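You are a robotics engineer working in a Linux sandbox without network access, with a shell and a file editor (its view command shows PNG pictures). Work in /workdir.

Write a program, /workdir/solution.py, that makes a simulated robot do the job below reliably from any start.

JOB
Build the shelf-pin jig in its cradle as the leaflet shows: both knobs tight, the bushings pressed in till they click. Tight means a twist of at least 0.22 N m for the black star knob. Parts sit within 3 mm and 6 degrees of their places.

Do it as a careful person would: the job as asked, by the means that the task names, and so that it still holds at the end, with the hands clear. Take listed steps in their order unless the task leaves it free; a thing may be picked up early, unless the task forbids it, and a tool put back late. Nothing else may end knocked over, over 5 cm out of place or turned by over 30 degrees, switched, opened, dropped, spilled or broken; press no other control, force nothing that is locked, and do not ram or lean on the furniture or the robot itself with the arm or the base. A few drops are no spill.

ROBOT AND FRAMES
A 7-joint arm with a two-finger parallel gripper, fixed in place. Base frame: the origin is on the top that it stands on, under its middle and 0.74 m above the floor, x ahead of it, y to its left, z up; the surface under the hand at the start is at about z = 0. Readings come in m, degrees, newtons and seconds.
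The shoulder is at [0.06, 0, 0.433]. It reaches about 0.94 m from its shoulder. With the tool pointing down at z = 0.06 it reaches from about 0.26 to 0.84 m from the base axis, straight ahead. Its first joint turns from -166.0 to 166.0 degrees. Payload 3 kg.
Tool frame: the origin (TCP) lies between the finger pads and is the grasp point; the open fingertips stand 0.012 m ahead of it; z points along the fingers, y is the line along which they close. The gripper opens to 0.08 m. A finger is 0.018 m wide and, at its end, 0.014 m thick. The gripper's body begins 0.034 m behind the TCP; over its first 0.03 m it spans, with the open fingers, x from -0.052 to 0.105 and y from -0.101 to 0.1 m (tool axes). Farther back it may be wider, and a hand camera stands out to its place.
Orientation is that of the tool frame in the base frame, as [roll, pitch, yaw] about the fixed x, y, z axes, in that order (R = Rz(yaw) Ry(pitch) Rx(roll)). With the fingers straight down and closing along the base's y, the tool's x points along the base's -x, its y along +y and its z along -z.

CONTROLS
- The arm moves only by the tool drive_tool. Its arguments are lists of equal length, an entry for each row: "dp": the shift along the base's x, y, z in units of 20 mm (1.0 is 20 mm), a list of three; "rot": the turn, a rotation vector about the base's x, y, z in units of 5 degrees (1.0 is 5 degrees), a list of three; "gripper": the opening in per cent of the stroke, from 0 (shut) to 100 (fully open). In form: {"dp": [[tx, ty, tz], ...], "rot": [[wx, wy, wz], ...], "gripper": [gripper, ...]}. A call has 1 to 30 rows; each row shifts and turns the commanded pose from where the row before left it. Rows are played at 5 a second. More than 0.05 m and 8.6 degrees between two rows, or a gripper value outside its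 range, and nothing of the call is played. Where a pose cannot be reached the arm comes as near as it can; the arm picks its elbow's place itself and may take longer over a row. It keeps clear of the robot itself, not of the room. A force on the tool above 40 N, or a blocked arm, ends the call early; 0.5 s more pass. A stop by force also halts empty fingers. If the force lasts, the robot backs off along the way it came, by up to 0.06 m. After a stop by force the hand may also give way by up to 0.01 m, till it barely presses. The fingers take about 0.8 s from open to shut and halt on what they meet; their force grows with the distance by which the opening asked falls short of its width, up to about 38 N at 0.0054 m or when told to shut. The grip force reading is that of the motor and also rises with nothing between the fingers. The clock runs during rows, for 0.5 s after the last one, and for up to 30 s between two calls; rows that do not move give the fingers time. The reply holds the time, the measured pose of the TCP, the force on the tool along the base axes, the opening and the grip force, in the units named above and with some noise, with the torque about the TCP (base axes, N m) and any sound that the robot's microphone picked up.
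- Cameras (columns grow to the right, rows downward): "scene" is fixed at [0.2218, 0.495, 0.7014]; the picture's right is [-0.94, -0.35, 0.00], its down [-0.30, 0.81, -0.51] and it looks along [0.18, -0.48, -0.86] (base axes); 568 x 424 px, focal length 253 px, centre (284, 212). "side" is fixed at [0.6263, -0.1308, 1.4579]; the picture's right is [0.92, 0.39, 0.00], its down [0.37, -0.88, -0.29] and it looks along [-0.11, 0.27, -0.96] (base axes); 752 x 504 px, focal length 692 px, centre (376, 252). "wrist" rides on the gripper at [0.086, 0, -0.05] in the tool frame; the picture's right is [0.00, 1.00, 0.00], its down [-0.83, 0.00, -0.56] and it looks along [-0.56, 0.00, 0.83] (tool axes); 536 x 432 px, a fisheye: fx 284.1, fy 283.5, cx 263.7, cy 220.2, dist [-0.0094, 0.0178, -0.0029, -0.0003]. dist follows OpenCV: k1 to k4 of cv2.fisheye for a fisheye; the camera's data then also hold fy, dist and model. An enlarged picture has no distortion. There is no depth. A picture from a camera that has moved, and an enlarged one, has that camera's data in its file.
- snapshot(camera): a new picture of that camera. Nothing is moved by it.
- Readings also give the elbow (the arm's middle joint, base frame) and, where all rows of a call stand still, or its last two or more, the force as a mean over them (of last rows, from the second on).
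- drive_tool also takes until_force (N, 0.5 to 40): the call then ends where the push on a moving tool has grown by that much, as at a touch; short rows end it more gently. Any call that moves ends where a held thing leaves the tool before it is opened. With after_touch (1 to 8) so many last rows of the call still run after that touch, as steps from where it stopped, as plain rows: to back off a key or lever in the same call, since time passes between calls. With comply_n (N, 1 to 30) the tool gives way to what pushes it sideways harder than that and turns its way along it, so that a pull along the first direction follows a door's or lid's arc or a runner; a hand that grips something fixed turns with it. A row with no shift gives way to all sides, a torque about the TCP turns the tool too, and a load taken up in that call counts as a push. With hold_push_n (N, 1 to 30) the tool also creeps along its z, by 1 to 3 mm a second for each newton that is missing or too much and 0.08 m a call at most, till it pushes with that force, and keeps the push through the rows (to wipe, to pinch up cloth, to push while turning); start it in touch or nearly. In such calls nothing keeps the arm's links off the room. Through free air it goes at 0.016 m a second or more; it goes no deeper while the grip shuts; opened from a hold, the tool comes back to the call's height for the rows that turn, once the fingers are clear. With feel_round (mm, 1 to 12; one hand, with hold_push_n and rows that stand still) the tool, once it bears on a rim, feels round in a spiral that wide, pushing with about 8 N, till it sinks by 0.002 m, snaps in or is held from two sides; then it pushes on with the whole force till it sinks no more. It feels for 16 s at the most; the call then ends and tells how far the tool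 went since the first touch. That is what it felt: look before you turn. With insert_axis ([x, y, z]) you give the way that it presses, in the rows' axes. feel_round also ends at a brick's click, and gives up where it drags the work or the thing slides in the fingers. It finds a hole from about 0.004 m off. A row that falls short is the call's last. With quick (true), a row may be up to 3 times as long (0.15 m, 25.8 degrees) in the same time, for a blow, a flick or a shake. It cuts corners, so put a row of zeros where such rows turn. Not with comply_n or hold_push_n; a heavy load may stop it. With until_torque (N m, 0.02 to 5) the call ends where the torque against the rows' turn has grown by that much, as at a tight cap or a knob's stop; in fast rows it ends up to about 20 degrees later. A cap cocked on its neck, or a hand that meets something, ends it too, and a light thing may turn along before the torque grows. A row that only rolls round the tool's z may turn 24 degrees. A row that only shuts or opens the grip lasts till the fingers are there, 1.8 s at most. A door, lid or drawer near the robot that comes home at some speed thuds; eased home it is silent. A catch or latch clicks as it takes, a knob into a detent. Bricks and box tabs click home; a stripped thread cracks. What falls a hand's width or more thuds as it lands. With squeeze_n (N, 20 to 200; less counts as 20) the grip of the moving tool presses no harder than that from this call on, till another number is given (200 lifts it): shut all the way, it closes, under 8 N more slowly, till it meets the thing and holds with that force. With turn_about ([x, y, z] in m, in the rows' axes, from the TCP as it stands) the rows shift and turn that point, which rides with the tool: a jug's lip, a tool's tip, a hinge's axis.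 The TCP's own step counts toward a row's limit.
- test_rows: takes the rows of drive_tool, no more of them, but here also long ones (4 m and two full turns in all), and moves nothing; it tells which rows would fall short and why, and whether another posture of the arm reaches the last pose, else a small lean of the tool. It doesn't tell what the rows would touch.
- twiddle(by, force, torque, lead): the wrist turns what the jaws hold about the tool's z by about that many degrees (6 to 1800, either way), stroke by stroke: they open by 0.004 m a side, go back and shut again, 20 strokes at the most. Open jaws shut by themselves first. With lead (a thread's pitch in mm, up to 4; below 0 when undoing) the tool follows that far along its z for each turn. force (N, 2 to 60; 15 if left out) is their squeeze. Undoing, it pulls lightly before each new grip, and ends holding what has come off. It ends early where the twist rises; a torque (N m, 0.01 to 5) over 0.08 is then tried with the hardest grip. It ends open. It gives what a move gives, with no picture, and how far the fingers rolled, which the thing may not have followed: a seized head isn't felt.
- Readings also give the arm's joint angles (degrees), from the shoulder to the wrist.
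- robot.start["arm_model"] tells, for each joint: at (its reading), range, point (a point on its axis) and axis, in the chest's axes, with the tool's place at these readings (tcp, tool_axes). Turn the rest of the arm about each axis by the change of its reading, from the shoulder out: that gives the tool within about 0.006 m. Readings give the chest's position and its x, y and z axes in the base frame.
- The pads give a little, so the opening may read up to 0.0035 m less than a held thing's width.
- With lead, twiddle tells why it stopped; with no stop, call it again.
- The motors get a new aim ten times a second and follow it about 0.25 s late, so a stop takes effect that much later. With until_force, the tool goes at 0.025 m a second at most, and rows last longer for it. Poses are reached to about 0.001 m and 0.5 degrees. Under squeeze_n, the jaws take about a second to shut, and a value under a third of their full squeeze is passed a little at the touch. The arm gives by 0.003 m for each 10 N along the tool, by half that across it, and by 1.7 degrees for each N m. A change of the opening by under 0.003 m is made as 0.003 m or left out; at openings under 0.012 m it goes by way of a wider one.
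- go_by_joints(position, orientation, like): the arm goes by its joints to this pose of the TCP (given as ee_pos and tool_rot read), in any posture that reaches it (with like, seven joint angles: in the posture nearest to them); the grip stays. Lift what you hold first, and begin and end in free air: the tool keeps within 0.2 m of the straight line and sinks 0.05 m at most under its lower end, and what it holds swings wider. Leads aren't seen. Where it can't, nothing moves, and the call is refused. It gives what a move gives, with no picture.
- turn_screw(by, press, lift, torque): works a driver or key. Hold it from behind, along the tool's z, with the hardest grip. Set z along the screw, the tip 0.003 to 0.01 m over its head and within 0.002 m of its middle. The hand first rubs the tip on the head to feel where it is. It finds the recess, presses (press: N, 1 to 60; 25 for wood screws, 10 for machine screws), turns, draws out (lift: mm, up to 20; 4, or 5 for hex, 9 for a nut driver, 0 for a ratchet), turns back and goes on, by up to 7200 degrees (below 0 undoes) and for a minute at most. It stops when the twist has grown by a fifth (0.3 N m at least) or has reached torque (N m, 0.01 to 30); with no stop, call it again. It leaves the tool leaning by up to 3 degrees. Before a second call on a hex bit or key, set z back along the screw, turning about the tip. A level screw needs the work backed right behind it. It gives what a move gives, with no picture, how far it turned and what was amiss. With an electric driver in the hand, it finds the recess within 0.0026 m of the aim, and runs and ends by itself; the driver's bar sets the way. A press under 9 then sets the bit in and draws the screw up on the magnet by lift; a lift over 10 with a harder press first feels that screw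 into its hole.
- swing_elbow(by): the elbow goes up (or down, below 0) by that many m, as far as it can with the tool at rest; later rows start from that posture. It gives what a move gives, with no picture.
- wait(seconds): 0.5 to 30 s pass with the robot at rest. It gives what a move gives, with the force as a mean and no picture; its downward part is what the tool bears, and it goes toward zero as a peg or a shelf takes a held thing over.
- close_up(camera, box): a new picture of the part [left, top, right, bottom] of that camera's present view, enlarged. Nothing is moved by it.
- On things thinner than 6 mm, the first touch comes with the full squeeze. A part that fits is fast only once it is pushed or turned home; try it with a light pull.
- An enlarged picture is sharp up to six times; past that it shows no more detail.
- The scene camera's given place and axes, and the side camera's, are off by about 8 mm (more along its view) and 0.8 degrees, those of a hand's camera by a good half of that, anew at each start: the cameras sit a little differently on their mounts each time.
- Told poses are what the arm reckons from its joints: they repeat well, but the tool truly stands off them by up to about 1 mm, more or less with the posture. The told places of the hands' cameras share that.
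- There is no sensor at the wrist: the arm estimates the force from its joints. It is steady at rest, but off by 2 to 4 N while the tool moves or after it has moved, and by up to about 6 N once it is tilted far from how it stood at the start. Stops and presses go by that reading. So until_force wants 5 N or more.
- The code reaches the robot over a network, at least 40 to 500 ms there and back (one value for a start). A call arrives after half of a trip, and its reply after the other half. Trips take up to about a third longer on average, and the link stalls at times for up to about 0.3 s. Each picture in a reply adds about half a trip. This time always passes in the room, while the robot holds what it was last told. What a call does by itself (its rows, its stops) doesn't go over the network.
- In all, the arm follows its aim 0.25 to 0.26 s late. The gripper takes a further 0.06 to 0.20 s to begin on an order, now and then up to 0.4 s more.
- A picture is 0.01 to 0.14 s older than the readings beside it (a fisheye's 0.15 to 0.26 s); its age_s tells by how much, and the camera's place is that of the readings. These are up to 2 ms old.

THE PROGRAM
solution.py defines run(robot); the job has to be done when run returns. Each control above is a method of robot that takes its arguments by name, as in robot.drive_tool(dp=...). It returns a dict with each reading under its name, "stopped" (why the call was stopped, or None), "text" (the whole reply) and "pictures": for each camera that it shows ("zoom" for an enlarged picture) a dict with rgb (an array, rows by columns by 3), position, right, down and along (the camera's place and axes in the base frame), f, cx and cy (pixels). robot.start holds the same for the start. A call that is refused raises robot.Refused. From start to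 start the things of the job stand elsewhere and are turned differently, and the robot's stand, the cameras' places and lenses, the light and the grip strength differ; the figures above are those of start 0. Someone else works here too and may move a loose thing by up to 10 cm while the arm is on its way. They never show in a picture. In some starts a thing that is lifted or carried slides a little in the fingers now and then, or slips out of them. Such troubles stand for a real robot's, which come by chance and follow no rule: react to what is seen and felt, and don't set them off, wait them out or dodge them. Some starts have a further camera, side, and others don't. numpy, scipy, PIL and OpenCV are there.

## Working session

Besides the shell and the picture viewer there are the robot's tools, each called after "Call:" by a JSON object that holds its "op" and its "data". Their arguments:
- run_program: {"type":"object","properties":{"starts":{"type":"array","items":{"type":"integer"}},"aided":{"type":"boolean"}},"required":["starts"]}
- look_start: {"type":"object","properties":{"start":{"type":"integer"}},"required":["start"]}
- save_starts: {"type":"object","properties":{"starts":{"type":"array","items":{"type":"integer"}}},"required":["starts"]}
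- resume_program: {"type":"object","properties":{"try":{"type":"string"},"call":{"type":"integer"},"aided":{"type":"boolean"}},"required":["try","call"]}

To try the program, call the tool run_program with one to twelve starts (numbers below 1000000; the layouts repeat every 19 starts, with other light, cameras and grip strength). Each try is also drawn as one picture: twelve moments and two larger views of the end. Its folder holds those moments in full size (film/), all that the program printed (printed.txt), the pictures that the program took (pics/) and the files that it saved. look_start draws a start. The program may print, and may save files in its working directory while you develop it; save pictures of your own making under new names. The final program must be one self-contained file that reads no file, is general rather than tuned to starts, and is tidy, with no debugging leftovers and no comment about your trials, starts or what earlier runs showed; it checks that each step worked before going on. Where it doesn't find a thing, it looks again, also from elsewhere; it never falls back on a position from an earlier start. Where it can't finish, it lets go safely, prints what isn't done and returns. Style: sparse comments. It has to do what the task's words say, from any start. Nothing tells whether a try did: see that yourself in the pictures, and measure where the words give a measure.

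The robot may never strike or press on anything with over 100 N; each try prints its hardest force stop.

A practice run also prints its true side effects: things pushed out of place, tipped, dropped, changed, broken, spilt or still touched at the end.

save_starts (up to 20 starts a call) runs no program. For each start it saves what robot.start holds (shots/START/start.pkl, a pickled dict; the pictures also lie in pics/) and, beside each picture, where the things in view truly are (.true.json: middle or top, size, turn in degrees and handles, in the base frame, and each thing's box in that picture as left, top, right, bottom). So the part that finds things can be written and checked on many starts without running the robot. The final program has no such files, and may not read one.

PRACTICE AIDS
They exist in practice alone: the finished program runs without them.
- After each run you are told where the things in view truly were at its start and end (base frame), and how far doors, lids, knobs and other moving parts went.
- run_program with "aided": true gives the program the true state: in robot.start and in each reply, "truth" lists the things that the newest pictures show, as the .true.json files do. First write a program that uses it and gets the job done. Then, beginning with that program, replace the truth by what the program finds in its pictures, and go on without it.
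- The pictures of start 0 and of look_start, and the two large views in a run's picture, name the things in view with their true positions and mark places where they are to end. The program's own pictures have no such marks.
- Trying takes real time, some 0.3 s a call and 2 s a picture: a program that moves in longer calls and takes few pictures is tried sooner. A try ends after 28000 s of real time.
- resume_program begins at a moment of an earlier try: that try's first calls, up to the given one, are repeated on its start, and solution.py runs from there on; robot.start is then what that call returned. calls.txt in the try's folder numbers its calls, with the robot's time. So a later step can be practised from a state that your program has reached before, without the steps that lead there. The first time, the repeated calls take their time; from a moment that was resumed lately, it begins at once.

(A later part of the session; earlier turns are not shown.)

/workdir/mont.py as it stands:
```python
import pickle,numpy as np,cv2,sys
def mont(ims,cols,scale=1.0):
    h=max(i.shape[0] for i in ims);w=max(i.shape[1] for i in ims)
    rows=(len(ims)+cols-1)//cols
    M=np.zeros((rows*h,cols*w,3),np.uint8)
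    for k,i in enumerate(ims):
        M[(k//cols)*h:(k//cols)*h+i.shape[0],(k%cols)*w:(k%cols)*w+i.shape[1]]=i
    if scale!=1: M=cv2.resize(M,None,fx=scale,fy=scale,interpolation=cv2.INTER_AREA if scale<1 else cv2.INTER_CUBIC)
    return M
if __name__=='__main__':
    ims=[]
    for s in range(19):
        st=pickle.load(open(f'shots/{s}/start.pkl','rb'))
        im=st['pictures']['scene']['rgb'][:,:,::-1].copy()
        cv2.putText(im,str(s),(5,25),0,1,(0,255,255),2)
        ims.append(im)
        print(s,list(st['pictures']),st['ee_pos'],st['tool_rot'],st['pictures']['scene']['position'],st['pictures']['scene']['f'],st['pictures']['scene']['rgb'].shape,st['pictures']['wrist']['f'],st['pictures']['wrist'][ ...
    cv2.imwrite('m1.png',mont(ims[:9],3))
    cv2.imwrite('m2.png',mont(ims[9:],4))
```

View /workdir/m1.png

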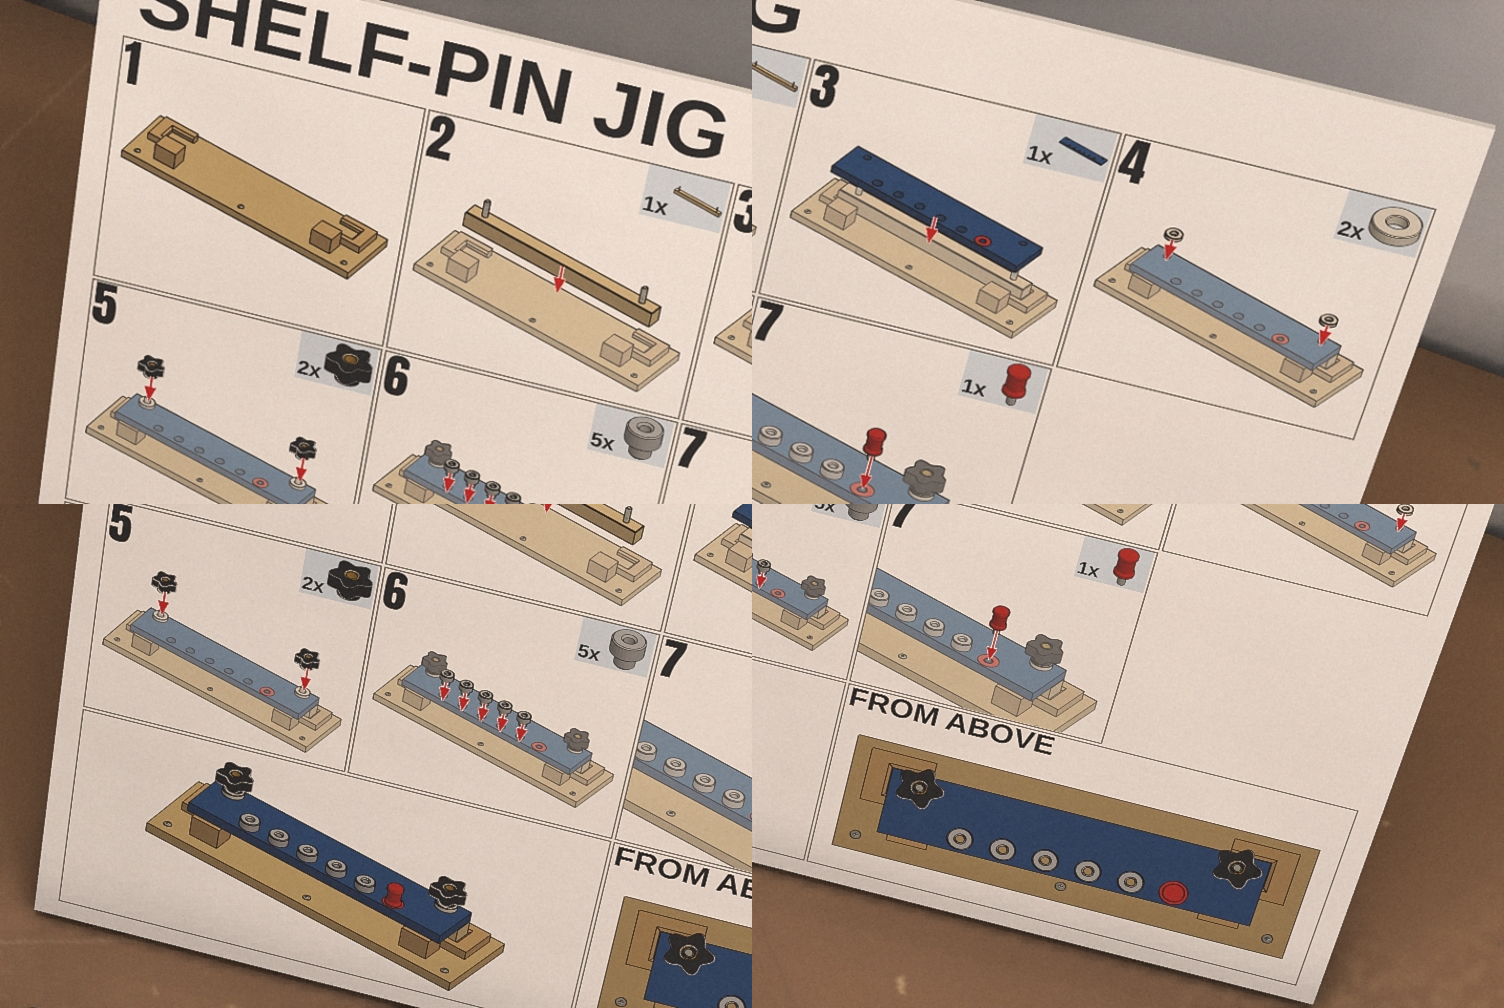

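View /workdir/m2.png

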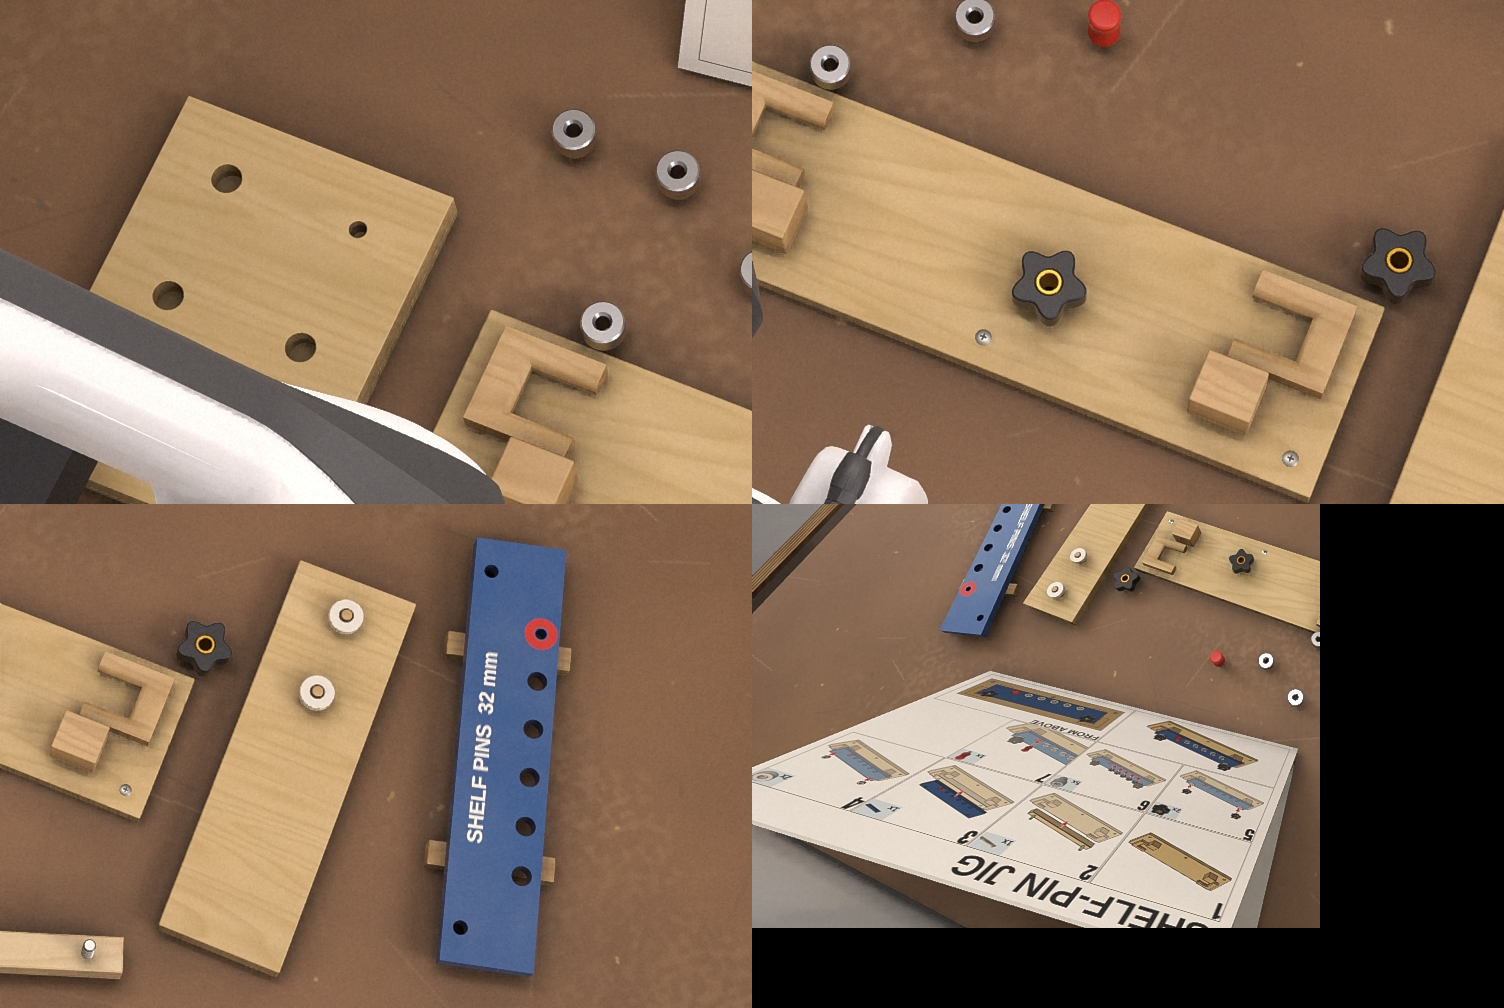

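```bash
cd /workdir; cat > truth.py <<'E'
import json,glob,numpy as np
def things(s):
    out=[]
    for c in ('side','scene','wrist'):
        try: d=json.load(open(f'shots/{s}/pics/000_{c}.true.json'))
        except: continue
        for t in d['things']:
            if not any(o['name']==t['name'] and o['centre']==t['centre'] for o in out): out.append(t)
    return sorted(out,key=lambda t:t['name'])
if __name__=='__main__':
    for s in range(19):
        print('start',s)
        L={}
        for t in things(s):
            c=t['centre']
            n=t['name'].split()[-1]
            ex='' if t['tilt']==0 else f" TILT{t['tilt']}"
            L.setdefault(n,[]).append(f"({c[0]:.2f},{c[1]:.2f},{c[2]*1000:.0f}|r{np.hypot(c[0],c[1]):.2f}"+(f" y{t['yaw']:.0f}" if n in('plate','fence') or ex else '')+ex+')')
        print('  '+' '.join(k+''.join(v) for k,v in L.items()))
    print(set((t['name'],tuple(t['size'])) for s in range(19) for t in things(s)))
E
python3 truth.py
```

```text
start 0
  knob(0.59,0.34,11|r0.68)(0.45,0.27,23|r0.52) plate(0.79,0.35,18|r0.87 y105) pin(0.42,0.40,18|r0.58) bushing(0.30,0.41,11|r0.51)(0.10,0.47,11|r0.48)(0.36,0.38,11|r0.52)(0.26,0.41,11|r0.48)(0.30,0.33,11|r0.45) fence(0.49,0.09,27|r0.49 y20) washer(0.67,0.34,29|r0.75)(0.67,0.39,29|r0.78)
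start 1
  knob(0.32,0.08,11|r0.33)(0.46,0.13,11|r0.48) plate(0.87,0.20,12|r0.89 y-21 TILT5) holder(0.08,0.26,9|r0.27) leaflet(0.51,0.55,133|r0.75) pin(0.21,0.33,18|r0.39) bushing(-0.00,0.26,9|r0.26 y56 TILT69)(0.23,0.30,11|r0.37 y-169 TILT2)(0.18,0.11,11|r0.22)(0.38,0.12,11|r0.40)(0.27,0.31,9|r0.41 y64 TILT69) fence(0.35,0.39,27|r0.52 y175) washer(0.63,0.24,29|r0.67)(0.65,0.29,29|r0.71)
start 2
  knob(0.40,0.48,11|r0.63)(0.52,0.47,11|r0.70) plate(0.78,0.39,18|r0.87 y117) holder(0.62,0.31,17|r0.69) rest(0.78,0.39,6|r0.87) pin(0.43,0.21,18|r0.48) bushing(0.28,0.10,11|r0.30)(0.41,0.25,11|r0.48 y-164 TILT3)(0.24,0.14,11|r0.27)(-0.00,0.31,11|r0.31)(0.20,0.40,11|r0.45) fence(0.39,0.40,27|r0.56 y5) washer(0.62,0.36,29|r0.71)(0.62,0.41,29|r0.75)
start 3
  knob(0.48,0.18,23|r0.52)(0.42,0.03,25|r0.42 y141 TILT41) plate(0.34,-0.22,14|r0.40 y-31 TILT15) holder(0.69,0.39,9|r0.79)(0.37,0.01,17|r0.37) leaflet(0.75,-0.06,133|r0.76) pin(0.40,0.30,18|r0.50) bushing(0.77,0.22,11|r0.80)(0.54,0.37,11|r0.66)(0.67,0.26,11|r0.72)(0.50,0.40,11|r0.64)(0.53,0.31,11|r0.61) fence(0.60,0.08,27|r0.61 y65) washer(0.41,-0.02,29|r0.41)(0.45,-0.05,29|r0.45)
start 4
  knob(0.60,0.11,11|r0.61 y15 TILT180)(0.61,0.16,13|r0.63 y-52 TILT54) plate(0.84,0.15,18|r0.85 y98) holder(0.16,0.19,9|r0.24) leaflet(0.43,0.50,133|r0.66) pin(0.30,0.09,18|r0.32) bushing(0.07,0.25,11|r0.26)(0.44,0.12,11|r0.45 y-39 TILT2)(0.24,-0.05,11|r0.24)(0.15,0.30,11|r0.33)(0.40,0.36,11|r0.54) fence(0.44,0.29,27|r0.52 y-13) washer(0.70,0.25,29|r0.74)(0.70,0.30,29|r0.76)
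start 5
  knob(0.37,0.15,23|r0.40)(0.28,0.15,11|r0.32) plate(0.19,-0.24,18|r0.31 y-52) holder(0.50,0.31,9|r0.59) pin(0.54,0.10,18|r0.55) bushing(0.50,0.09,11|r0.51)(0.30,0.35,11|r0.46)(0.46,0.04,11|r0.46)(0.26,0.23,11|r0.35)(0.58,0.14,11|r0.60) fence(0.39,0.06,27|r0.40 y-132) washer(0.29,-0.17,29|r0.33)(0.33,-0.20,29|r0.39)
start 6
  knob(0.27,0.52,23|r0.59)(0.43,0.25,11|r0.49) plate(0.34,0.01,6|r0.34 y-126) holder(0.24,0.24,17|r0.34) pin(0.22,0.55,18|r0.59) bushing(0.41,0.44,11|r0.60)(0.13,0.70,11|r0.71)(0.20,0.59,11|r0.63)(0.34,0.63,11|r0.72)(0.35,0.54,10|r0.64 y-99 TILT90) fence(0.41,0.63,27|r0.75 y85) washer(0.28,0.24,29|r0.38)(0.34,0.25,29|r0.42)
start 7
  knob(0.42,0.06,23|r0.43)(0.31,0.08,13|r0.32 y61 TILT54) plate(0.11,-0.29,18|r0.31 y-28) holder(0.61,0.21,9|r0.65) pin(0.42,0.31,18|r0.52) bushing(0.26,0.10,11|r0.27)(0.32,0.27,11|r0.41)(0.60,0.38,11|r0.71)(0.31,0.17,11|r0.36)(0.55,0.16,9|r0.57 y-38 TILT69) fence(0.48,-0.04,27|r0.49 y-139) washer(0.27,-0.17,29|r0.32)(0.31,-0.21,29|r0.37)
start 8
  knob(0.19,0.42,23|r0.46)(0.39,0.20,13|r0.44 y-24 TILT47) plate(0.40,0.08,18|r0.41 y2) holder(0.17,0.71,9|r0.73)(0.24,0.19,17|r0.31) leaflet(0.53,0.53,133|r0.75) pin(0.05,0.68,18|r0.68) bushing(0.08,0.57,11|r0.58)(0.34,0.69,11|r0.77)(0.24,0.57,11|r0.62 y-4 TILT3)(0.06,0.53,11|r0.53)(0.38,0.59,11|r0.70) fence(0.33,0.48,27|r0.58 y-84) washer(0.29,0.19,29|r0.35)(0.34,0.19,29|r0.39)
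start 9
  knob(0.22,-0.10,11|r0.24)(0.27,0.02,11|r0.27) plate(0.08,-0.27,18|r0.28 y-64) holder(0.58,0.19,9|r0.61)(0.19,-0.17,17|r0.26) leaflet(0.60,-0.18,133|r0.63) pin(0.38,0.16,18|r0.41) bushing(0.51,0.28,10|r0.58 y48 TILT90)(0.74,0.14,11|r0.75)(0.56,0.39,11|r0.68)(0.65,0.28,11|r0.71)(0.35,0.27,11|r0.45) fence(0.44,-0.05,27|r0.44 y-135) washer(0.22,-0.20,29|r0.30)(0.26,-0.24,29|r0.36)
start 10
  knob(0.18,-0.51,11|r0.54)(0.31,-0.35,23|r0.47) plate(0.28,-0.79,18|r0.84 y19) holder(0.28,-0.15,9|r0.32) pin(0.41,-0.16,18|r0.44) bushing(0.43,-0.21,11|r0.48)(0.08,-0.20,11|r0.22)(0.46,-0.48,11|r0.67)(0.27,-0.23,11|r0.36)(0.43,-0.06,11|r0.44) fence(0.39,-0.38,27|r0.54 y-88) washer(0.30,-0.65,29|r0.72)(0.36,-0.65,29|r0.74)
start 11
  knob(0.18,-0.18,22|r0.25 y-5 TILT8)(0.30,-0.17,23|r0.34) plate(-0.05,-0.33,18|r0.33 y-74) holder(0.62,-0.18,9|r0.65) leaflet(0.34,-0.52,133|r0.62) pin(0.48,-0.11,18|r0.49) bushing(0.57,-0.06,11|r0.57)(0.44,-0.34,11|r0.55)(0.74,-0.23,11|r0.78)(0.42,-0.11,11|r0.43)(0.53,-0.21,11|r0.57) fence(0.35,-0.27,27|r0.44 y-171) washer(0.12,-0.28,29|r0.31)(0.12,-0.34,29|r0.36)
start 12
  knob(0.34,0.08,14|r0.35 y24 TILT53)(0.38,0.12,17|r0.40 y-44 TILT90) plate(0.24,-0.11,18|r0.27 y-41) holder(0.71,0.38,9|r0.80)(0.32,0.01,17|r0.32) pin(0.58,0.34,18|r0.68) bushing(0.71,0.23,11|r0.75)(0.46,0.21,10|r0.51 y53 TILT90)(0.84,0.29,11|r0.89)(0.52,0.28,11|r0.59)(0.57,0.47,11|r0.73) fence(0.61,0.07,27|r0.62 y-158) washer(0.35,-0.02,29|r0.35)(0.39,-0.06,29|r0.40)
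start 13
  knob(0.36,-0.08,11|r0.37)(0.27,0.02,11|r0.27) plate(0.63,-0.29,18|r0.69 y17) holder(0.17,0.22,9|r0.28)(0.48,-0.17,17|r0.51) leaflet(0.55,0.31,133|r0.63) pin(0.25,0.15,18|r0.29) bushing(0.24,-0.11,11|r0.27)(0.26,0.35,11|r0.43)(0.29,0.20,11|r0.35)(0.18,0.05,11|r0.18)(0.33,0.17,9|r0.37 y168 TILT69) fence(0.45,0.11,27|r0.46 y143) washer(0.51,-0.14,29|r0.53)(0.55,-0.09,29|r0.56)
start 14
  knob(0.38,0.41,11|r0.56)(0.20,0.46,23|r0.50) plate(0.38,0.07,16|r0.38 y143 TILT4) holder(0.15,0.73,9|r0.75)(0.19,0.27,17|r0.33) pin(0.15,0.44,18|r0.46) bushing(0.06,0.61,11|r0.62)(0.04,0.79,9|r0.79 y-100 TILT69)(0.26,0.64,11|r0.69)(0.27,0.54,11|r0.60)(0.36,0.68,11|r0.77) fence(0.32,0.50,27|r0.59 y-85) washer(0.24,0.26,29|r0.36)(0.29,0.26,29|r0.39)
start 15
  knob(0.38,-0.08,23|r0.39)(0.25,0.04,11|r0.26) plate(0.15,-0.39,10|r0.42 y-131 TILT2) leaflet(0.65,-0.16,133|r0.67) holder(0.33,-0.21,17|r0.39) rest(0.18,-0.32,6|r0.37) pin(0.52,0.14,18|r0.54) bushing(0.36,0.01,11|r0.36 y18 TILT3)(0.72,0.10,9|r0.73 y-166 TILT69)(0.68,0.32,11|r0.75)(0.32,-0.00,11|r0.32)(0.65,0.03,11|r0.65) fence(0.49,-0.07,27|r0.50 y-137) washer(0.36,-0.25,29|r0.43)(0.39,-0.29,29|r0.49)
start 16
  knob(0.43,-0.26,11|r0.51)(0.32,0.14,11|r0.35) plate(0.17,-0.21,14|r0.27 y-140 TILT9) holder(0.70,0.28,9|r0.76) pin(0.62,0.01,18|r0.62) bushing(0.64,0.17,11|r0.66 y107 TILT3)(0.36,0.25,11|r0.44)(0.81,0.27,17|r0.85 y-86 TILT5)(0.46,0.33,11|r0.57)(0.51,0.20,11|r0.54) fence(0.54,0.01,27|r0.54 y-136) washer(0.36,-0.10,29|r0.38)(0.41,-0.13,29|r0.43)
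start 17
  knob(0.42,0.31,11|r0.52 y-31 TILT180)(0.38,0.14,16|r0.40 y171 TILT90) plate(0.30,0.06,18|r0.30 y-14) leaflet(0.57,0.39,133|r0.69) holder(0.29,0.20,17|r0.35) rest(0.30,0.06,6|r0.30) pin(0.40,0.41,18|r0.57) bushing(0.06,0.57,11|r0.57)(0.41,0.68,11|r0.80)(0.14,0.75,11|r0.76)(0.16,0.56,11|r0.58)(0.02,0.52,11|r0.52) fence(0.35,0.46,27|r0.58 y-90) washer(0.33,0.21,29|r0.39)(0.39,0.21,29|r0.44)
start 18
  knob(0.22,0.13,11|r0.26)(0.39,0.07,23|r0.39) plate(0.17,-0.26,18|r0.31 y-26) leaflet(0.68,-0.07,133|r0.68) holder(0.26,-0.16,17|r0.31) rest(0.17,-0.26,6|r0.31) pin(0.69,0.17,18|r0.71) bushing(0.61,0.11,11|r0.62)(0.33,0.20,11|r0.39)(0.69,0.35,11|r0.77)(0.34,0.13,11|r0.36)(0.44,0.24,11|r0.50) fence(0.43,0.00,27|r0.44 y55) washer(0.30,-0.19,29|r0.35)(0.34,-0.22,29|r0.41)
{('bushing holder', (0.13, 0.18, 0.018)), ('jig leaflet', (0.42, 0.193, 0.265)), ('knob holder', (0.08, 0.26, 0.034)), ('blue guide plate', (0.28, 0.058, 0.012)), ('plate rest', (0.08, 0.156, 0.012)), ('steel drill bushing', (0.02, 0.02, 0.022)), ('black star knob', (0.034, 0.035, 0.022)), ('red index pin', (0.016, 0.016, 0.036)), ('white nylon washer', (0.022, 0.022, 0.006)), ('studded maple fence', (0.28, 0.022, 0.053))}
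```

```bash
cd /workdir; cat > ortho.py <<'E'
import pickle,numpy as np,cv2
from mont import mont
from truth import things
def proj(p,P):
    d=P-np.array(p['position']); x=d@np.array(p['right']); y=d@np.array(p['down']); z=d@np.array(p['along'])
    if p.get('model')=='fisheye':
        r=np.hypot(x,y)+1e-12; t=np.arctan2(r,z); k=p['dist']; td=t*(1+k[0]*t**2+k[1]*t**4+k[2]*t**6+k[3]*t**8)
        return np.stack([p['cx']+p['f']*td*x/r,p['cy']+p['fy']*td*y/r],-1)
    return np.stack([p['cx']+p['f']*x/z,p['cy']+p['f']*y/z],-1)
def ortho(p,x0,x1,y0,y1,res,z=0.01):
    X,Y=np.meshgrid(np.arange(x0,x1,res),np.arange(y1,y0,-res))
    uv=proj(p,np.stack([X,Y,np.full_like(X,z)],-1)).astype(np.float32)
    return cv2.remap(p['rgb'],uv[...,0],uv[...,1],cv2.INTER_CUBIC)
if __name__=='__main__':
    ims=[]
    for s in range(19):
        st=pickle.load(open(f'shots/{s}/start.pkl','rb'))
        im=st['pictures']['side']['rgb'][:,:,::-1].copy()
        cv2.putText(im,str(s),(5,25),0,1,(0,255,255),2)
        ims.append(im)
    for k in range(4): cv2.imwrite(f'm{k+1}.png',mont(ims[1+6*k:7+6*k] or ims[:1],3,0.85))
E
python3 ortho.py
```

```text
(no output)
```

View /workdir/m1.png

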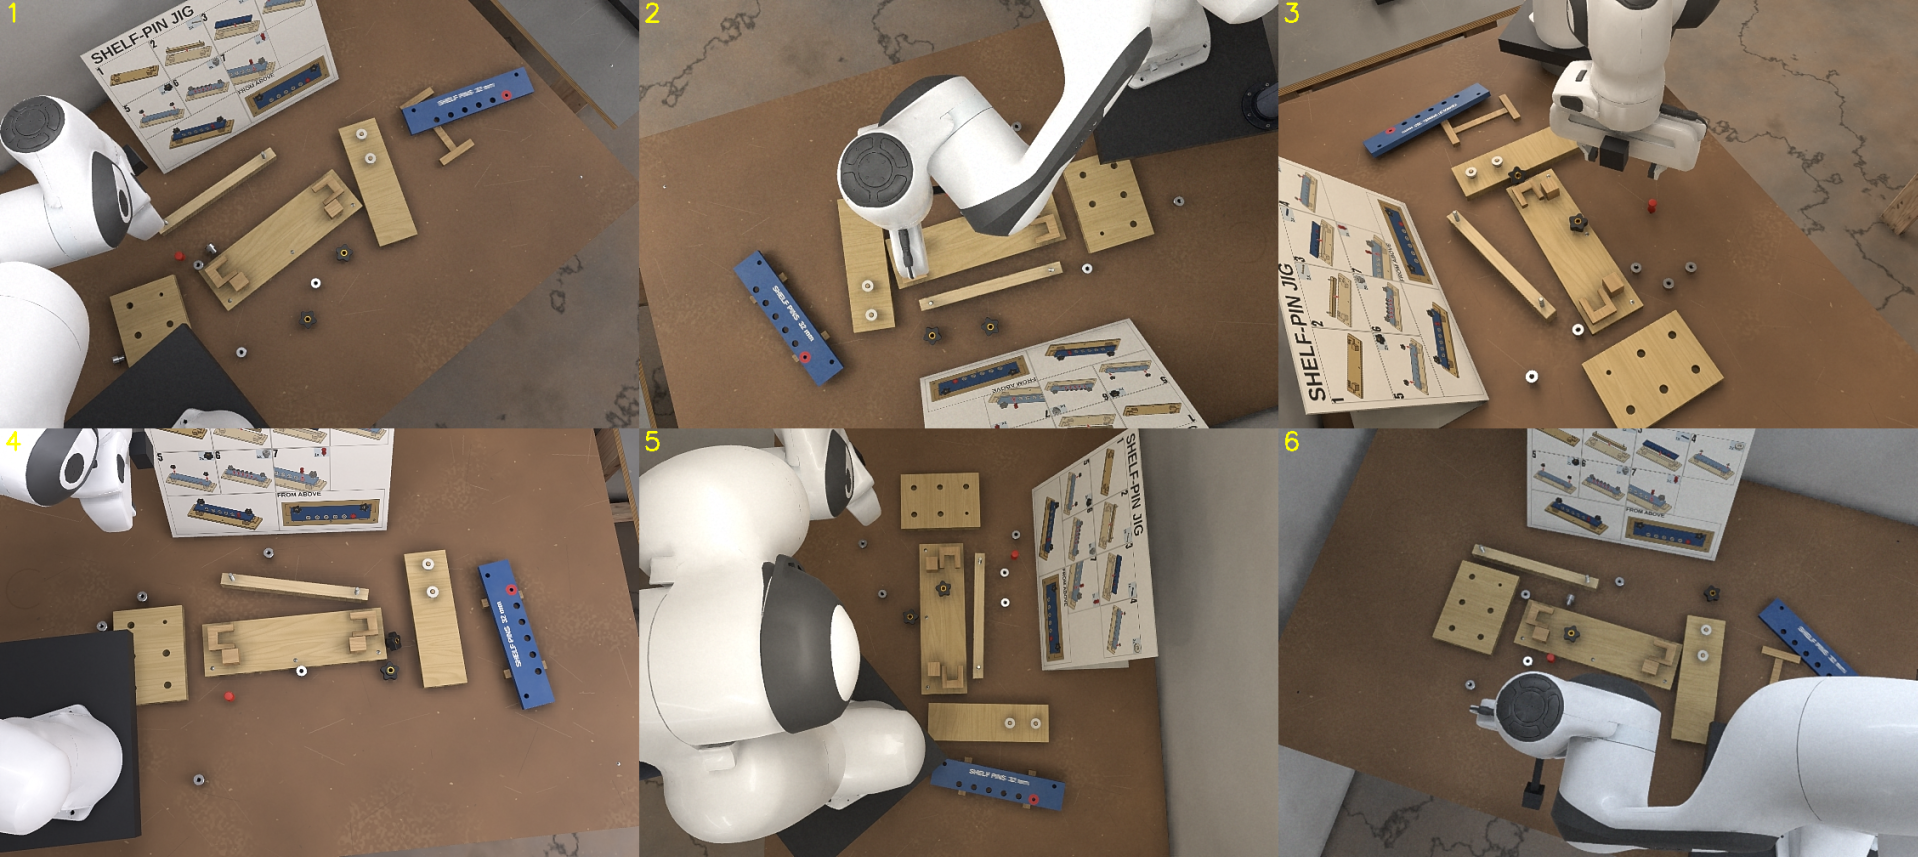

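View /workdir/m2.png

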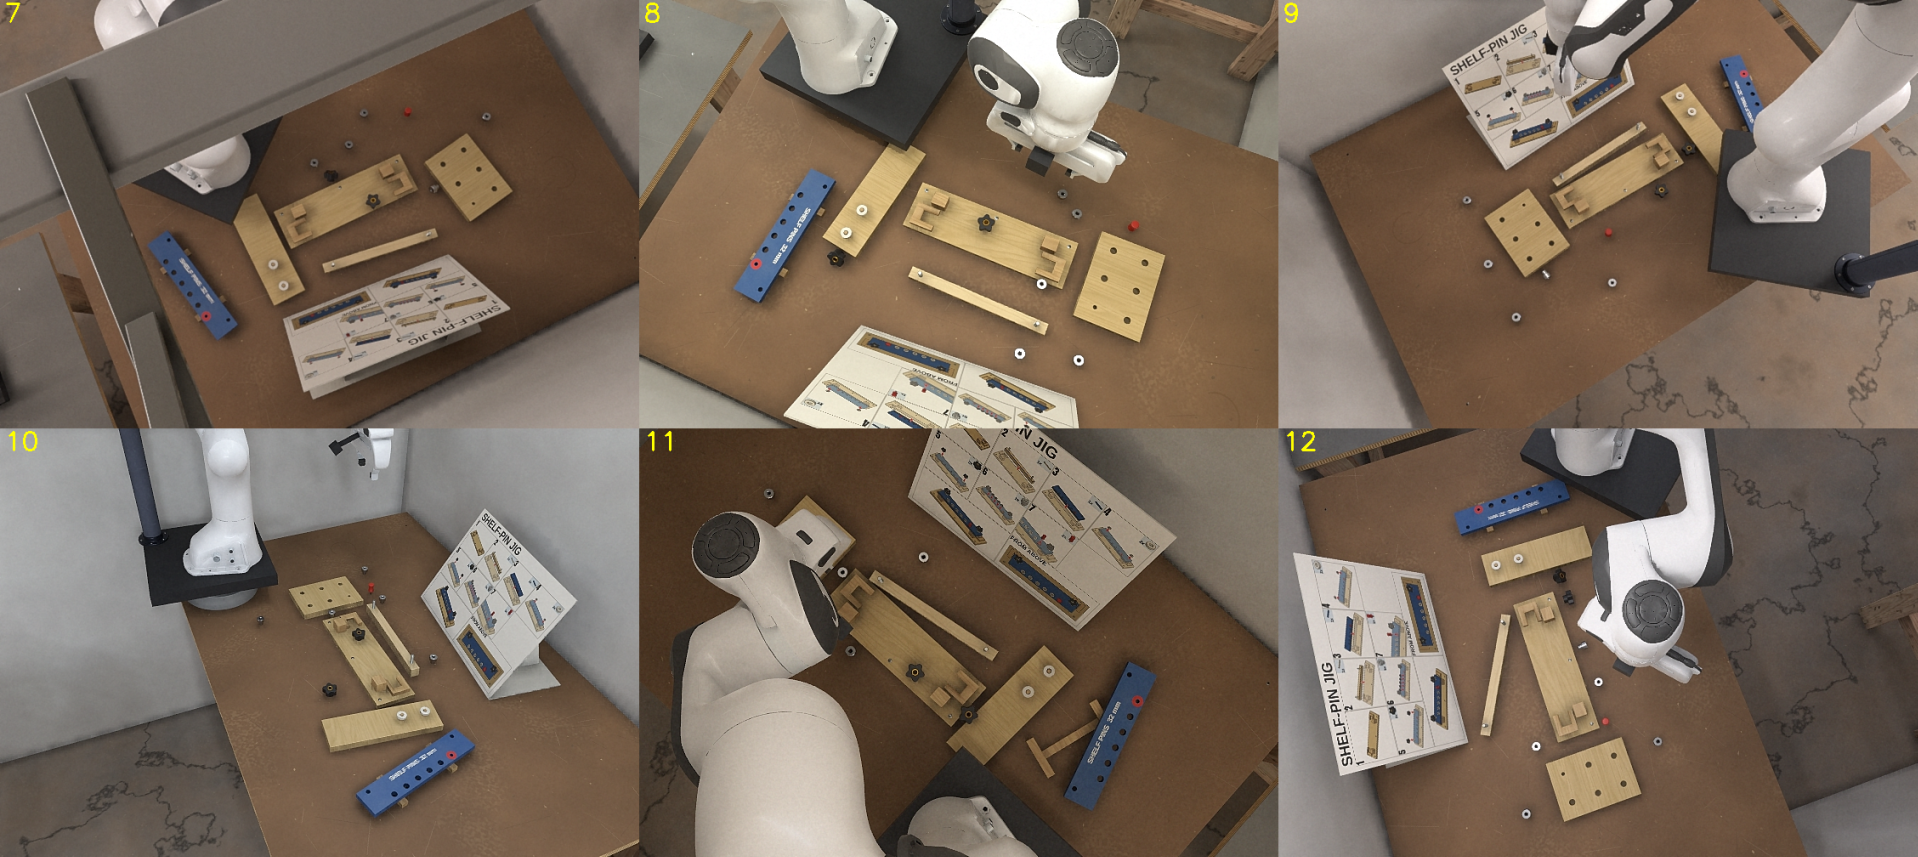

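View /workdir/m3.png

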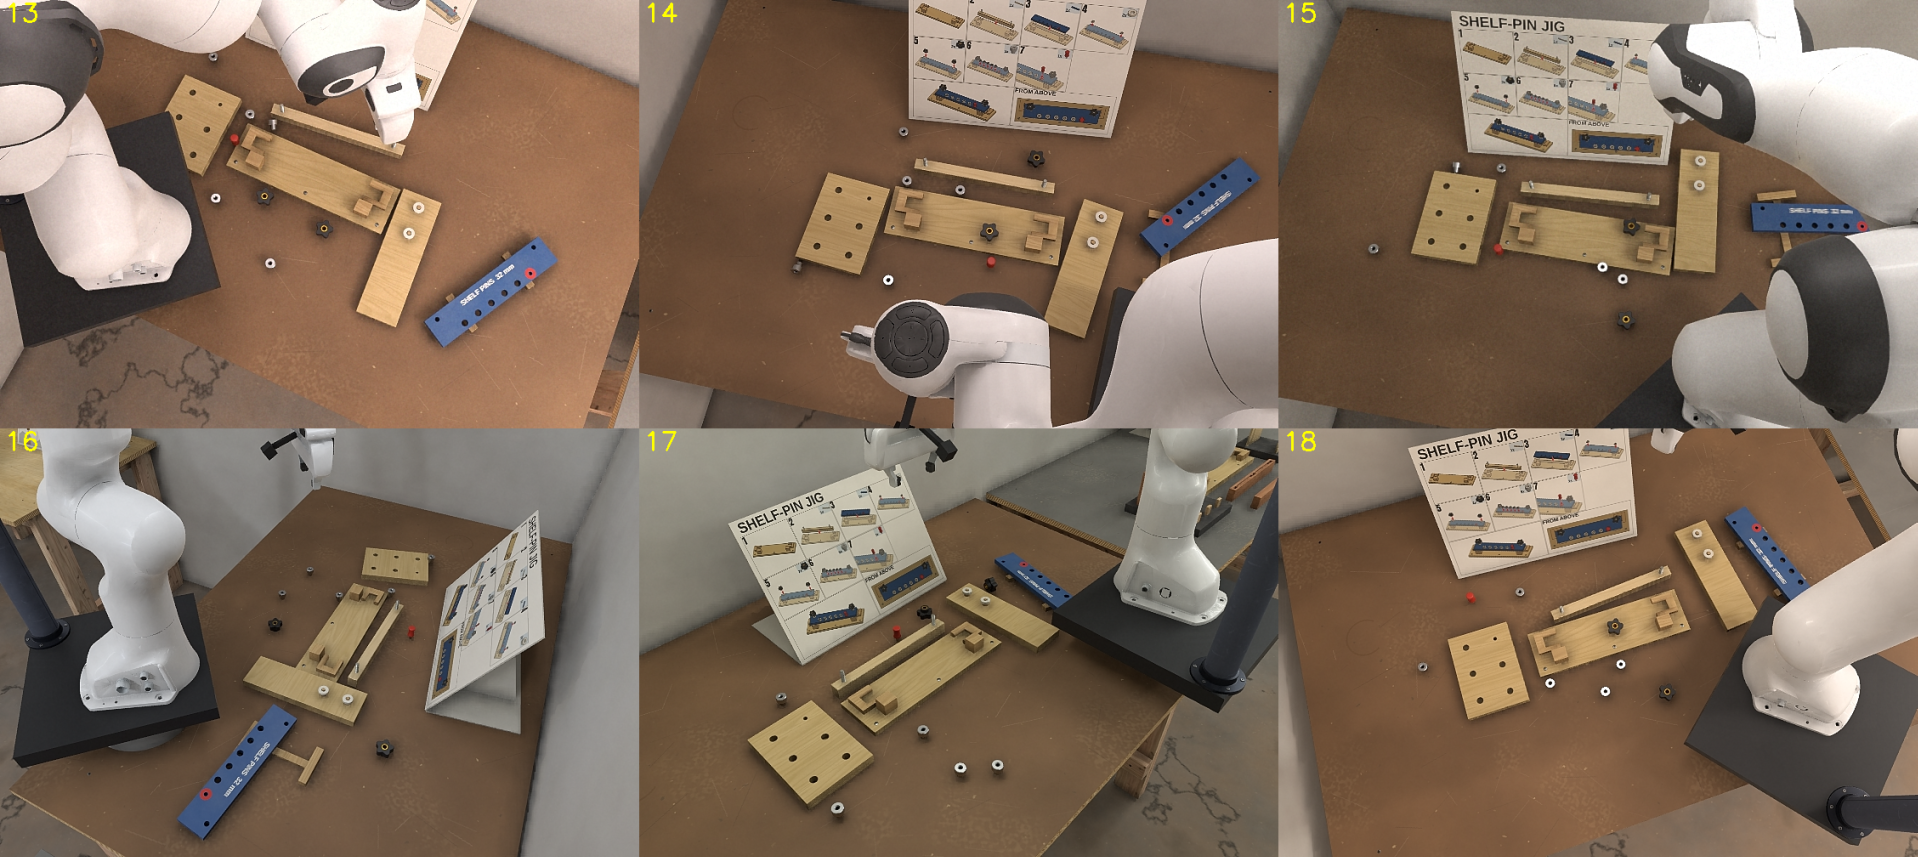

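Call:
{"op": "save_starts", "data": {"starts": [19,20,22,38,39,41,1000,1001,1002,1003]}}

```text
shots/19: start.pkl, pics/000_scene.true.json, pics/000_wrist.true.json, pics/000_side.true.json
shots/20: start.pkl, pics/000_scene.true.json, pics/000_wrist.true.json, pics/000_side.true.json
shots/22: start.pkl, pics/000_scene.true.json, pics/000_wrist.true.json, pics/000_side.true.json
shots/38: start.pkl, pics/000_scene.true.json, pics/000_wrist.true.json, pics/000_side.true.json
shots/39: start.pkl, pics/000_scene.true.json, pics/000_wrist.true.json, pics/000_side.true.json
shots/41: start.pkl, pics/000_scene.true.json, pics/000_wrist.true.json, pics/000_side.true.json
shots/1000: start.pkl, pics/000_scene.true.json, pics/000_wrist.true.json, pics/000_side.true.json
shots/1001: start.pkl, pics/000_scene.true.json, pics/000_wrist.true.json, pics/000_side.true.json
shots/1002: start.pkl, pics/000_scene.true.json, pics/000_wrist.true.json, pics/000_side.true.json
shots/1003: start.pkl, pics/000_scene.true.json, pics/000_wrist.true.json, pics/000_side.true.json
```

```bash
cd /workdir; cat > solution.py <<'E'
import numpy as np, time
def run(robot):
    print([m for m in dir(robot) if not m.startswith('_')])
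    def T(name,**k):
        t=time.time(); r=getattr(robot,name)(**k); print('##',name,'real',round(time.time()-t,2),list(r.get('pictures',{})),[q for q in r if q not in('text','pictures')]); print(r['text']); return r
    T('drive_tool',dp=[[0,1,0]]*10,rot=[[0,0,0]]*10,gripper=[100]*10)
    T('snapshot',camera='wrist')
    T('close_up',camera='wrist',box=[200,100,334,208])
    T('test_rows',dp=[[25,0,-10]],rot=[[0,0,0]],gripper=[100])
    T('test_rows',dp=[[-14,-7,-14]],rot=[[0,0,0]],gripper=[100])
    T('go_by_joints',position=[0.4,0.2,0.25],orientation=[180,0,90])
    T('wait',seconds=0.5)
    T('drive_tool',dp=[[0,0,0]],rot=[[0,0,0]],gripper=[0])
    T('snapshot',camera='wrist')
    T('swing_elbow',by=-0.05)
E
```

```text
(no output)
```

Call:
{"op": "run_program", "data": {"starts": [0], "aided": true}}

```text
start 0: the program ran to its end; ended at 12 s after 10 calls; force stops 0; side effects: none; picture: runs/004_start0/film.png
truly, at the start (base frame, m): studded maple fence middle [0.487, 0.087, 0.027], turned 20.0 degrees; blue guide plate middle [0.792, 0.352, 0.018], turned 105.0 degrees; red index pin middle [0.418, 0.398, 0.018], turned 23.0 degrees; white nylon washer middle [0.669, 0.338, 0.029], turned 1.0 degrees; white nylon washer middle [0.668, 0.393, 0.029], turned 1.0 degrees; steel drill bushing middle [0.305, 0.406, 0.011], turned 129.0 degrees; steel drill bushing middle [0.105, 0.466, 0.011], turned 149.0 degrees; steel drill bushing middle [0.358, 0.378, 0.011], turned 142.0 degrees; steel drill bushing middle [0.255, 0.406, 0.011], turned 55.0 degrees; steel drill bushing middle [0.304, 0.328, 0.011], turned -171.0 degrees; black star knob middle [0.591, 0.342, 0.011], turned -143.0 degrees; black star knob middle [0.446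, 0.266, 0.023], turned 78.0 degrees
truly, at the end (base frame, m): studded maple fence middle [0.487, 0.087, 0.027], turned 20.0 degrees; blue guide plate middle [0.792, 0.352, 0.018], turned 105.0 degrees; red index pin middle [0.418, 0.398, 0.018], turned 23.0 degrees; white nylon washer middle [0.669, 0.338, 0.029], turned 1.0 degrees; white nylon washer middle [0.668, 0.393, 0.029], turned 1.0 degrees; steel drill bushing middle [0.305, 0.406, 0.011], turned 129.0 degrees; steel drill bushing middle [0.105, 0.466, 0.011], turned 149.0 degrees; steel drill bushing middle [0.358, 0.378, 0.011], turned 142.0 degrees; steel drill bushing middle [0.255, 0.406, 0.011], turned 55.0 degrees; steel drill bushing middle [0.304, 0.328, 0.011], turned -171.0 degrees; black star knob middle [0.591, 0.342, 0.011], turned -143.0 degrees; black star knob middle [0.446, 0.266, 0.023], turned 78.0 degrees; bushing holder middle [0.155, 0.266, 0.009], turned 1.0 degrees; knob holder middle [0.67, 0.293, 0.017], turned 1.0 degrees; jig leaflet middle [0.477, 0.582, 0.133], turned 8.0 degrees
)
## go_by_joints real 2.7 [] ['stopped', 'clock', 'ee_pos', 'tool_rot', 'force', 'wrist_torque', 'gripper_width', 'finger_force', 'joint angles', 'elbow', 'chest position', 'chest axes', 'truth']
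clock: 7.0
ee_pos: [0.3999, 0.2, 0.2501]
tool_rot: [-180.0, -0.1, 89.9]
force: [1.1, 1.0, -0.6]
wrist_torque: [-0.12, 0.36, 0.24]
gripper_width: 0.08
finger_force: 0.0
joint angles: [-48.5, -41.1, 86.5, 152.4, 59.8, 49.5, 79.0]
elbow: [-0.0132, 0.207, 0.674]
chest position: [-0.0002, 0.0001, 0.4333]
chest axes: [[1.0, 0.0, 0.0], [0.0, 1.0, 0.0], [0.0, 0.0, 1.0]]
## wait real 0.97 [] ['stopped', 'clock', 'ee_pos', 'tool_rot', 'force', 'mean force', 'wrist_torque', 'gripper_width', 'finger_force', 'joint angles', 'elbow', 'chest position', 'chest axes', 'truth']
clock: 8.2
ee_pos: [0.4, 0.2002, 0.2503]
tool_rot: [180.0, -0.1, 90.1]
force: [1.2, 0.7, -0.8]
mean force: [1.16, 0.87, -0.66]
wrist_torque: [-0.07, 0.38, 0.24]
gripper_width: 0.08
finger_force: 0.1
joint angles: [-48.5, -41.1, 86.5, 152.3, 59.7, 49.5, 78.9]
elbow: [-0.0129, 0.2071, 0.6752]
chest position: [-0.0002, 0.0001, 0.4333]
chest axes: [[1.0, 0.0, 0.0], [0.0, 1.0, 0.0], [0.0, 0.0, 1.0]]
## drive_tool real 1.14 [] ['stopped', 'clock', 'ee_pos', 'tool_rot', 'force', 'mean force', 'wrist_torque', 'gripper_width', 'finger_force', 'joint angles', 'elbow', "joints allow a turn about the tool's z of", 'chest position', 'chest axes', 'truth']
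clock: 10.0
ee_pos: [0.3999, 0.2002, 0.2502]
tool_rot: [180.0, -0.1, 90.1]
force: [1.2, 0.9, -0.8]
mean force: [1.11, 0.88, -0.68]
wrist_torque: [-0.1, 0.38, 0.24]
gripper_width: 0.0
finger_force: 27.9
joint angles: [-48.5, -41.1, 86.5, 152.3, 59.7, 49.5, 78.9]
elbow: [-0.0129, 0.2071, 0.6752]
joints allow a turn about the tool's z of: [40.0, -320.0]
chest position: [-0.0002, 0.0001, 0.4333]
chest axes: [[1.0, 0.0, 0.0], [0.0, 1.0, 0.0], [0.0, 0.0, 1.0]]
## snapshot real 1.1 ['wrist'] ['stopped', 'taken', 'truth']
taken
## swing_elbow real 0.91 [] ['stopped', 'clock', 'ee_pos', 'tool_rot', 'force', 'wrist_torque', 'gripper_width', 'finger_force', 'joint angles', 'elbow', 'chest position', 'chest axes', 'truth']
clock: 11.7
ee_pos: [0.4, 0.2002, 0.2502]
tool_rot: [180.0, -0.1, 90.1]
force: [0.5, 0.5, -1.3]
wrist_torque: [-0.18, 0.2, 0.1]
gripper_width: 0.0
finger_force: 28.0
joint angles: [-49.6, -50.6, 87.3, 151.4, 66.6, 57.3, 74.9]
elbow: [-0.034, 0.2371, 0.6369]
chest position: [-0.0002, 0.0001, 0.4333]
chest axes: [[1.0, 0.0, 0.0], [0.0, 1.0, 0.0], [0.0, 0.0, 1.0]]
```

```bash
cd /workdir; head -42 runs/004_start0/printed.txt; ls runs/004_start0/pics runs/004_start0/film; python3 -c "
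from truth import *
import pickle
for a,b in((0,19),(0,38),(1,20),(1,39),(3,22),(3,41),(12,1000),(13,1001)):
    A=things(a);B=things(b)
    sa=pickle.load(open(f'shots/{a}/start.pkl','rb'));sb=pickle.load(open(f'shots/{b}/start.pkl','rb'))
    print(a,b,sum(any(t['centre']==u['centre'] for u in B) for t in A),len(A),sa['ee_pos'],sb['ee_pos'],sa['pictures']['scene']['position'],sb['pictures']['scene']['position'],list(sb['pictures']))
"
```

```text
['Refused', 'start']
## drive_tool real 2.51 [] ['stopped', 'clock', 'ee_pos', 'tool_rot', 'force', 'wrist_torque', 'gripper_width', 'finger_force', 'joint angles', 'elbow', "joints allow a turn about the tool's z of", 'chest position', 'chest axes', 'truth']
clock: 2.7
ee_pos: [0.4612, 0.1862, 0.3071]
tool_rot: [-179.9, 0.0, -180.0]
force: [0.2, -0.5, -2.3]
wrist_torque: [0.13, 0.11, 0.3]
gripper_width: 0.08
finger_force: 0.1
joint angles: [9.4, -6.9, 15.7, 146.8, 2.7, 39.9, 22.9]
elbow: [0.097, 0.0289, 0.7559]
joints allow a turn about the tool's z of: [100.0, -230.0]
chest position: [-0.0002, 0.0001, 0.4333]
chest axes: [[1.0, 0.0, 0.0], [0.0, 1.0, 0.0], [0.0, 0.0, 1.0]]
## snapshot real 1.44 ['wrist'] ['stopped', 'taken', 'truth']
taken
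## close_up real 1.08 ['zoom'] ['stopped', '3.67 times; it has an f, cx and cy of its own', 'truth']
3.67 times; it has an f, cx and cy of its own
## test_rows real 0.7 [] ['stopped', 'would fall short', 'truth']
would fall short: row 1 (row 1: the arm is stretched; short by 0.128 m and 0.0 degrees; no clear posture reaches the last pose from here)
## test_rows real 0.48 [] ['stopped', 'would fall short', 'truth']
would fall short: row 1 (row 1: the arm would meet the robot's body; short by 0.102 m and 0.0 degrees; no clear posture reaches the last pose from here)
## go_by_joints real 2.7 [] ['stopped', 'clock', 'ee_pos', 'tool_rot', 'force', 'wrist_torque', 'gripper_width', 'finger_force', 'joint angles', 'elbow', 'chest position', 'chest axes', 'truth']
clock: 7.0
ee_pos: [0.3999, 0.2, 0.2501]
tool_rot: [-180.0, -0.1, 89.9]
force: [1.1, 1.0, -0.6]
wrist_torque: [-0.12, 0.36, 0.24]
gripper_width: 0.08
finger_force: 0.0
joint angles: [-48.5, -41.1, 86.5, 152.4, 59.8, 49.5, 79.0]
elbow: [-0.0132, 0.207, 0.674]
chest position: [-0.0002, 0.0001, 0.4333]
chest axes: [[1.0, 0.0, 0.0], [0.0, 1.0, 0.0], [0.0, 0.0, 1.0]]
## wait real 0.97 [] ['stopped', 'clock', 'ee_pos', 'tool_rot', 'force', 'mean force', 'wrist_torque', 'gripper_width', 'finger_force', 'joint angles', 'elbow', 'chest position', 'chest axes', 'truth']
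clock: 8.2
ee_pos: [0.4, 0.2002, 0.2503]
tool_rot: [180.0, -0.1, 90.1]
force: [1.2, 0.7, -0.8]
mean force: [1.16, 0.87, -0.66]
wrist_torque: [-0.07, 0.38, 0.24]
gripper_width: 0.08
runs/004_start0/film:
00_0s.png
01_0s.png
02_0s.png
03_7s.png
04_7s.png
05_7s.png
06_7s.png
07_7s.png
08_7s.png
09_12s.png
10_12s.png
11_12s.png

runs/004_start0/pics:
000_scene.json
000_scene.png
000_side.json
000_side.png
000_wrist.json
000_wrist.png
002_wrist.json
002_wrist.png
003_zoom.json
003_zoom.png
010_wrist.json
010_wrist.png
0 19 12 12 [0.4613, -0.0146, 0.3072] [0.4793, 0.0753, 0.284] [0.2218 0.495  0.7014] [0.054  0.4959 0.7016] ['scene', 'wrist', 'side']
0 38 12 12 [0.4613, -0.0146, 0.3072] [0.4675, 0.0792, 0.3465] [0.2218 0.495  0.7014] [ 0.2211 -0.4919  0.7039] ['scene', 'wrist', 'side']
1 20 13 14 [0.2373, 0.3996, 0.2913] [0.5014, 0.2494, 0.2962] [0.3985 0.4963 0.5407] [0.4017 0.4978 0.7004] ['scene', 'wrist', 'side']
1 39 10 14 [0.2373, 0.3996, 0.2913] [0.4727, 0.1081, 0.3494] [0.3985 0.4963 0.5407] [0.0565 0.4976 0.5425] ['scene', 'wrist', 'side']
3 22 12 15 [0.4936, 0.2642, 0.2503] [0.2872, 0.3908, 0.2909] [ 0.0569 -0.4966  0.7034] [ 0.2233 -0.6424  0.7041] ['scene', 'wrist', 'side']
3 41 12 15 [0.4936, 0.2642, 0.2503] [0.279, 0.364, 0.3266] [ 0.0569 -0.4966  0.7034] [ 0.2187 -0.493   0.7027] ['scene', 'wrist', 'side']
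12 1000 13 14 [0.4566, 0.3235, 0.2947] [0.4574, 0.1737, 0.3295] [ 0.22   -0.6428  0.7029] [0.221  0.6422 0.5435] ['scene', 'wrist', 'side']
13 1001 10 15 [0.4809, 0.062, 0.2601] [0.4476, -0.1866, 0.3303] [ 0.0583 -0.6454  0.7058] [ 0.0522 -0.6414  0.5449] ['scene', 'wrist', 'side']
```

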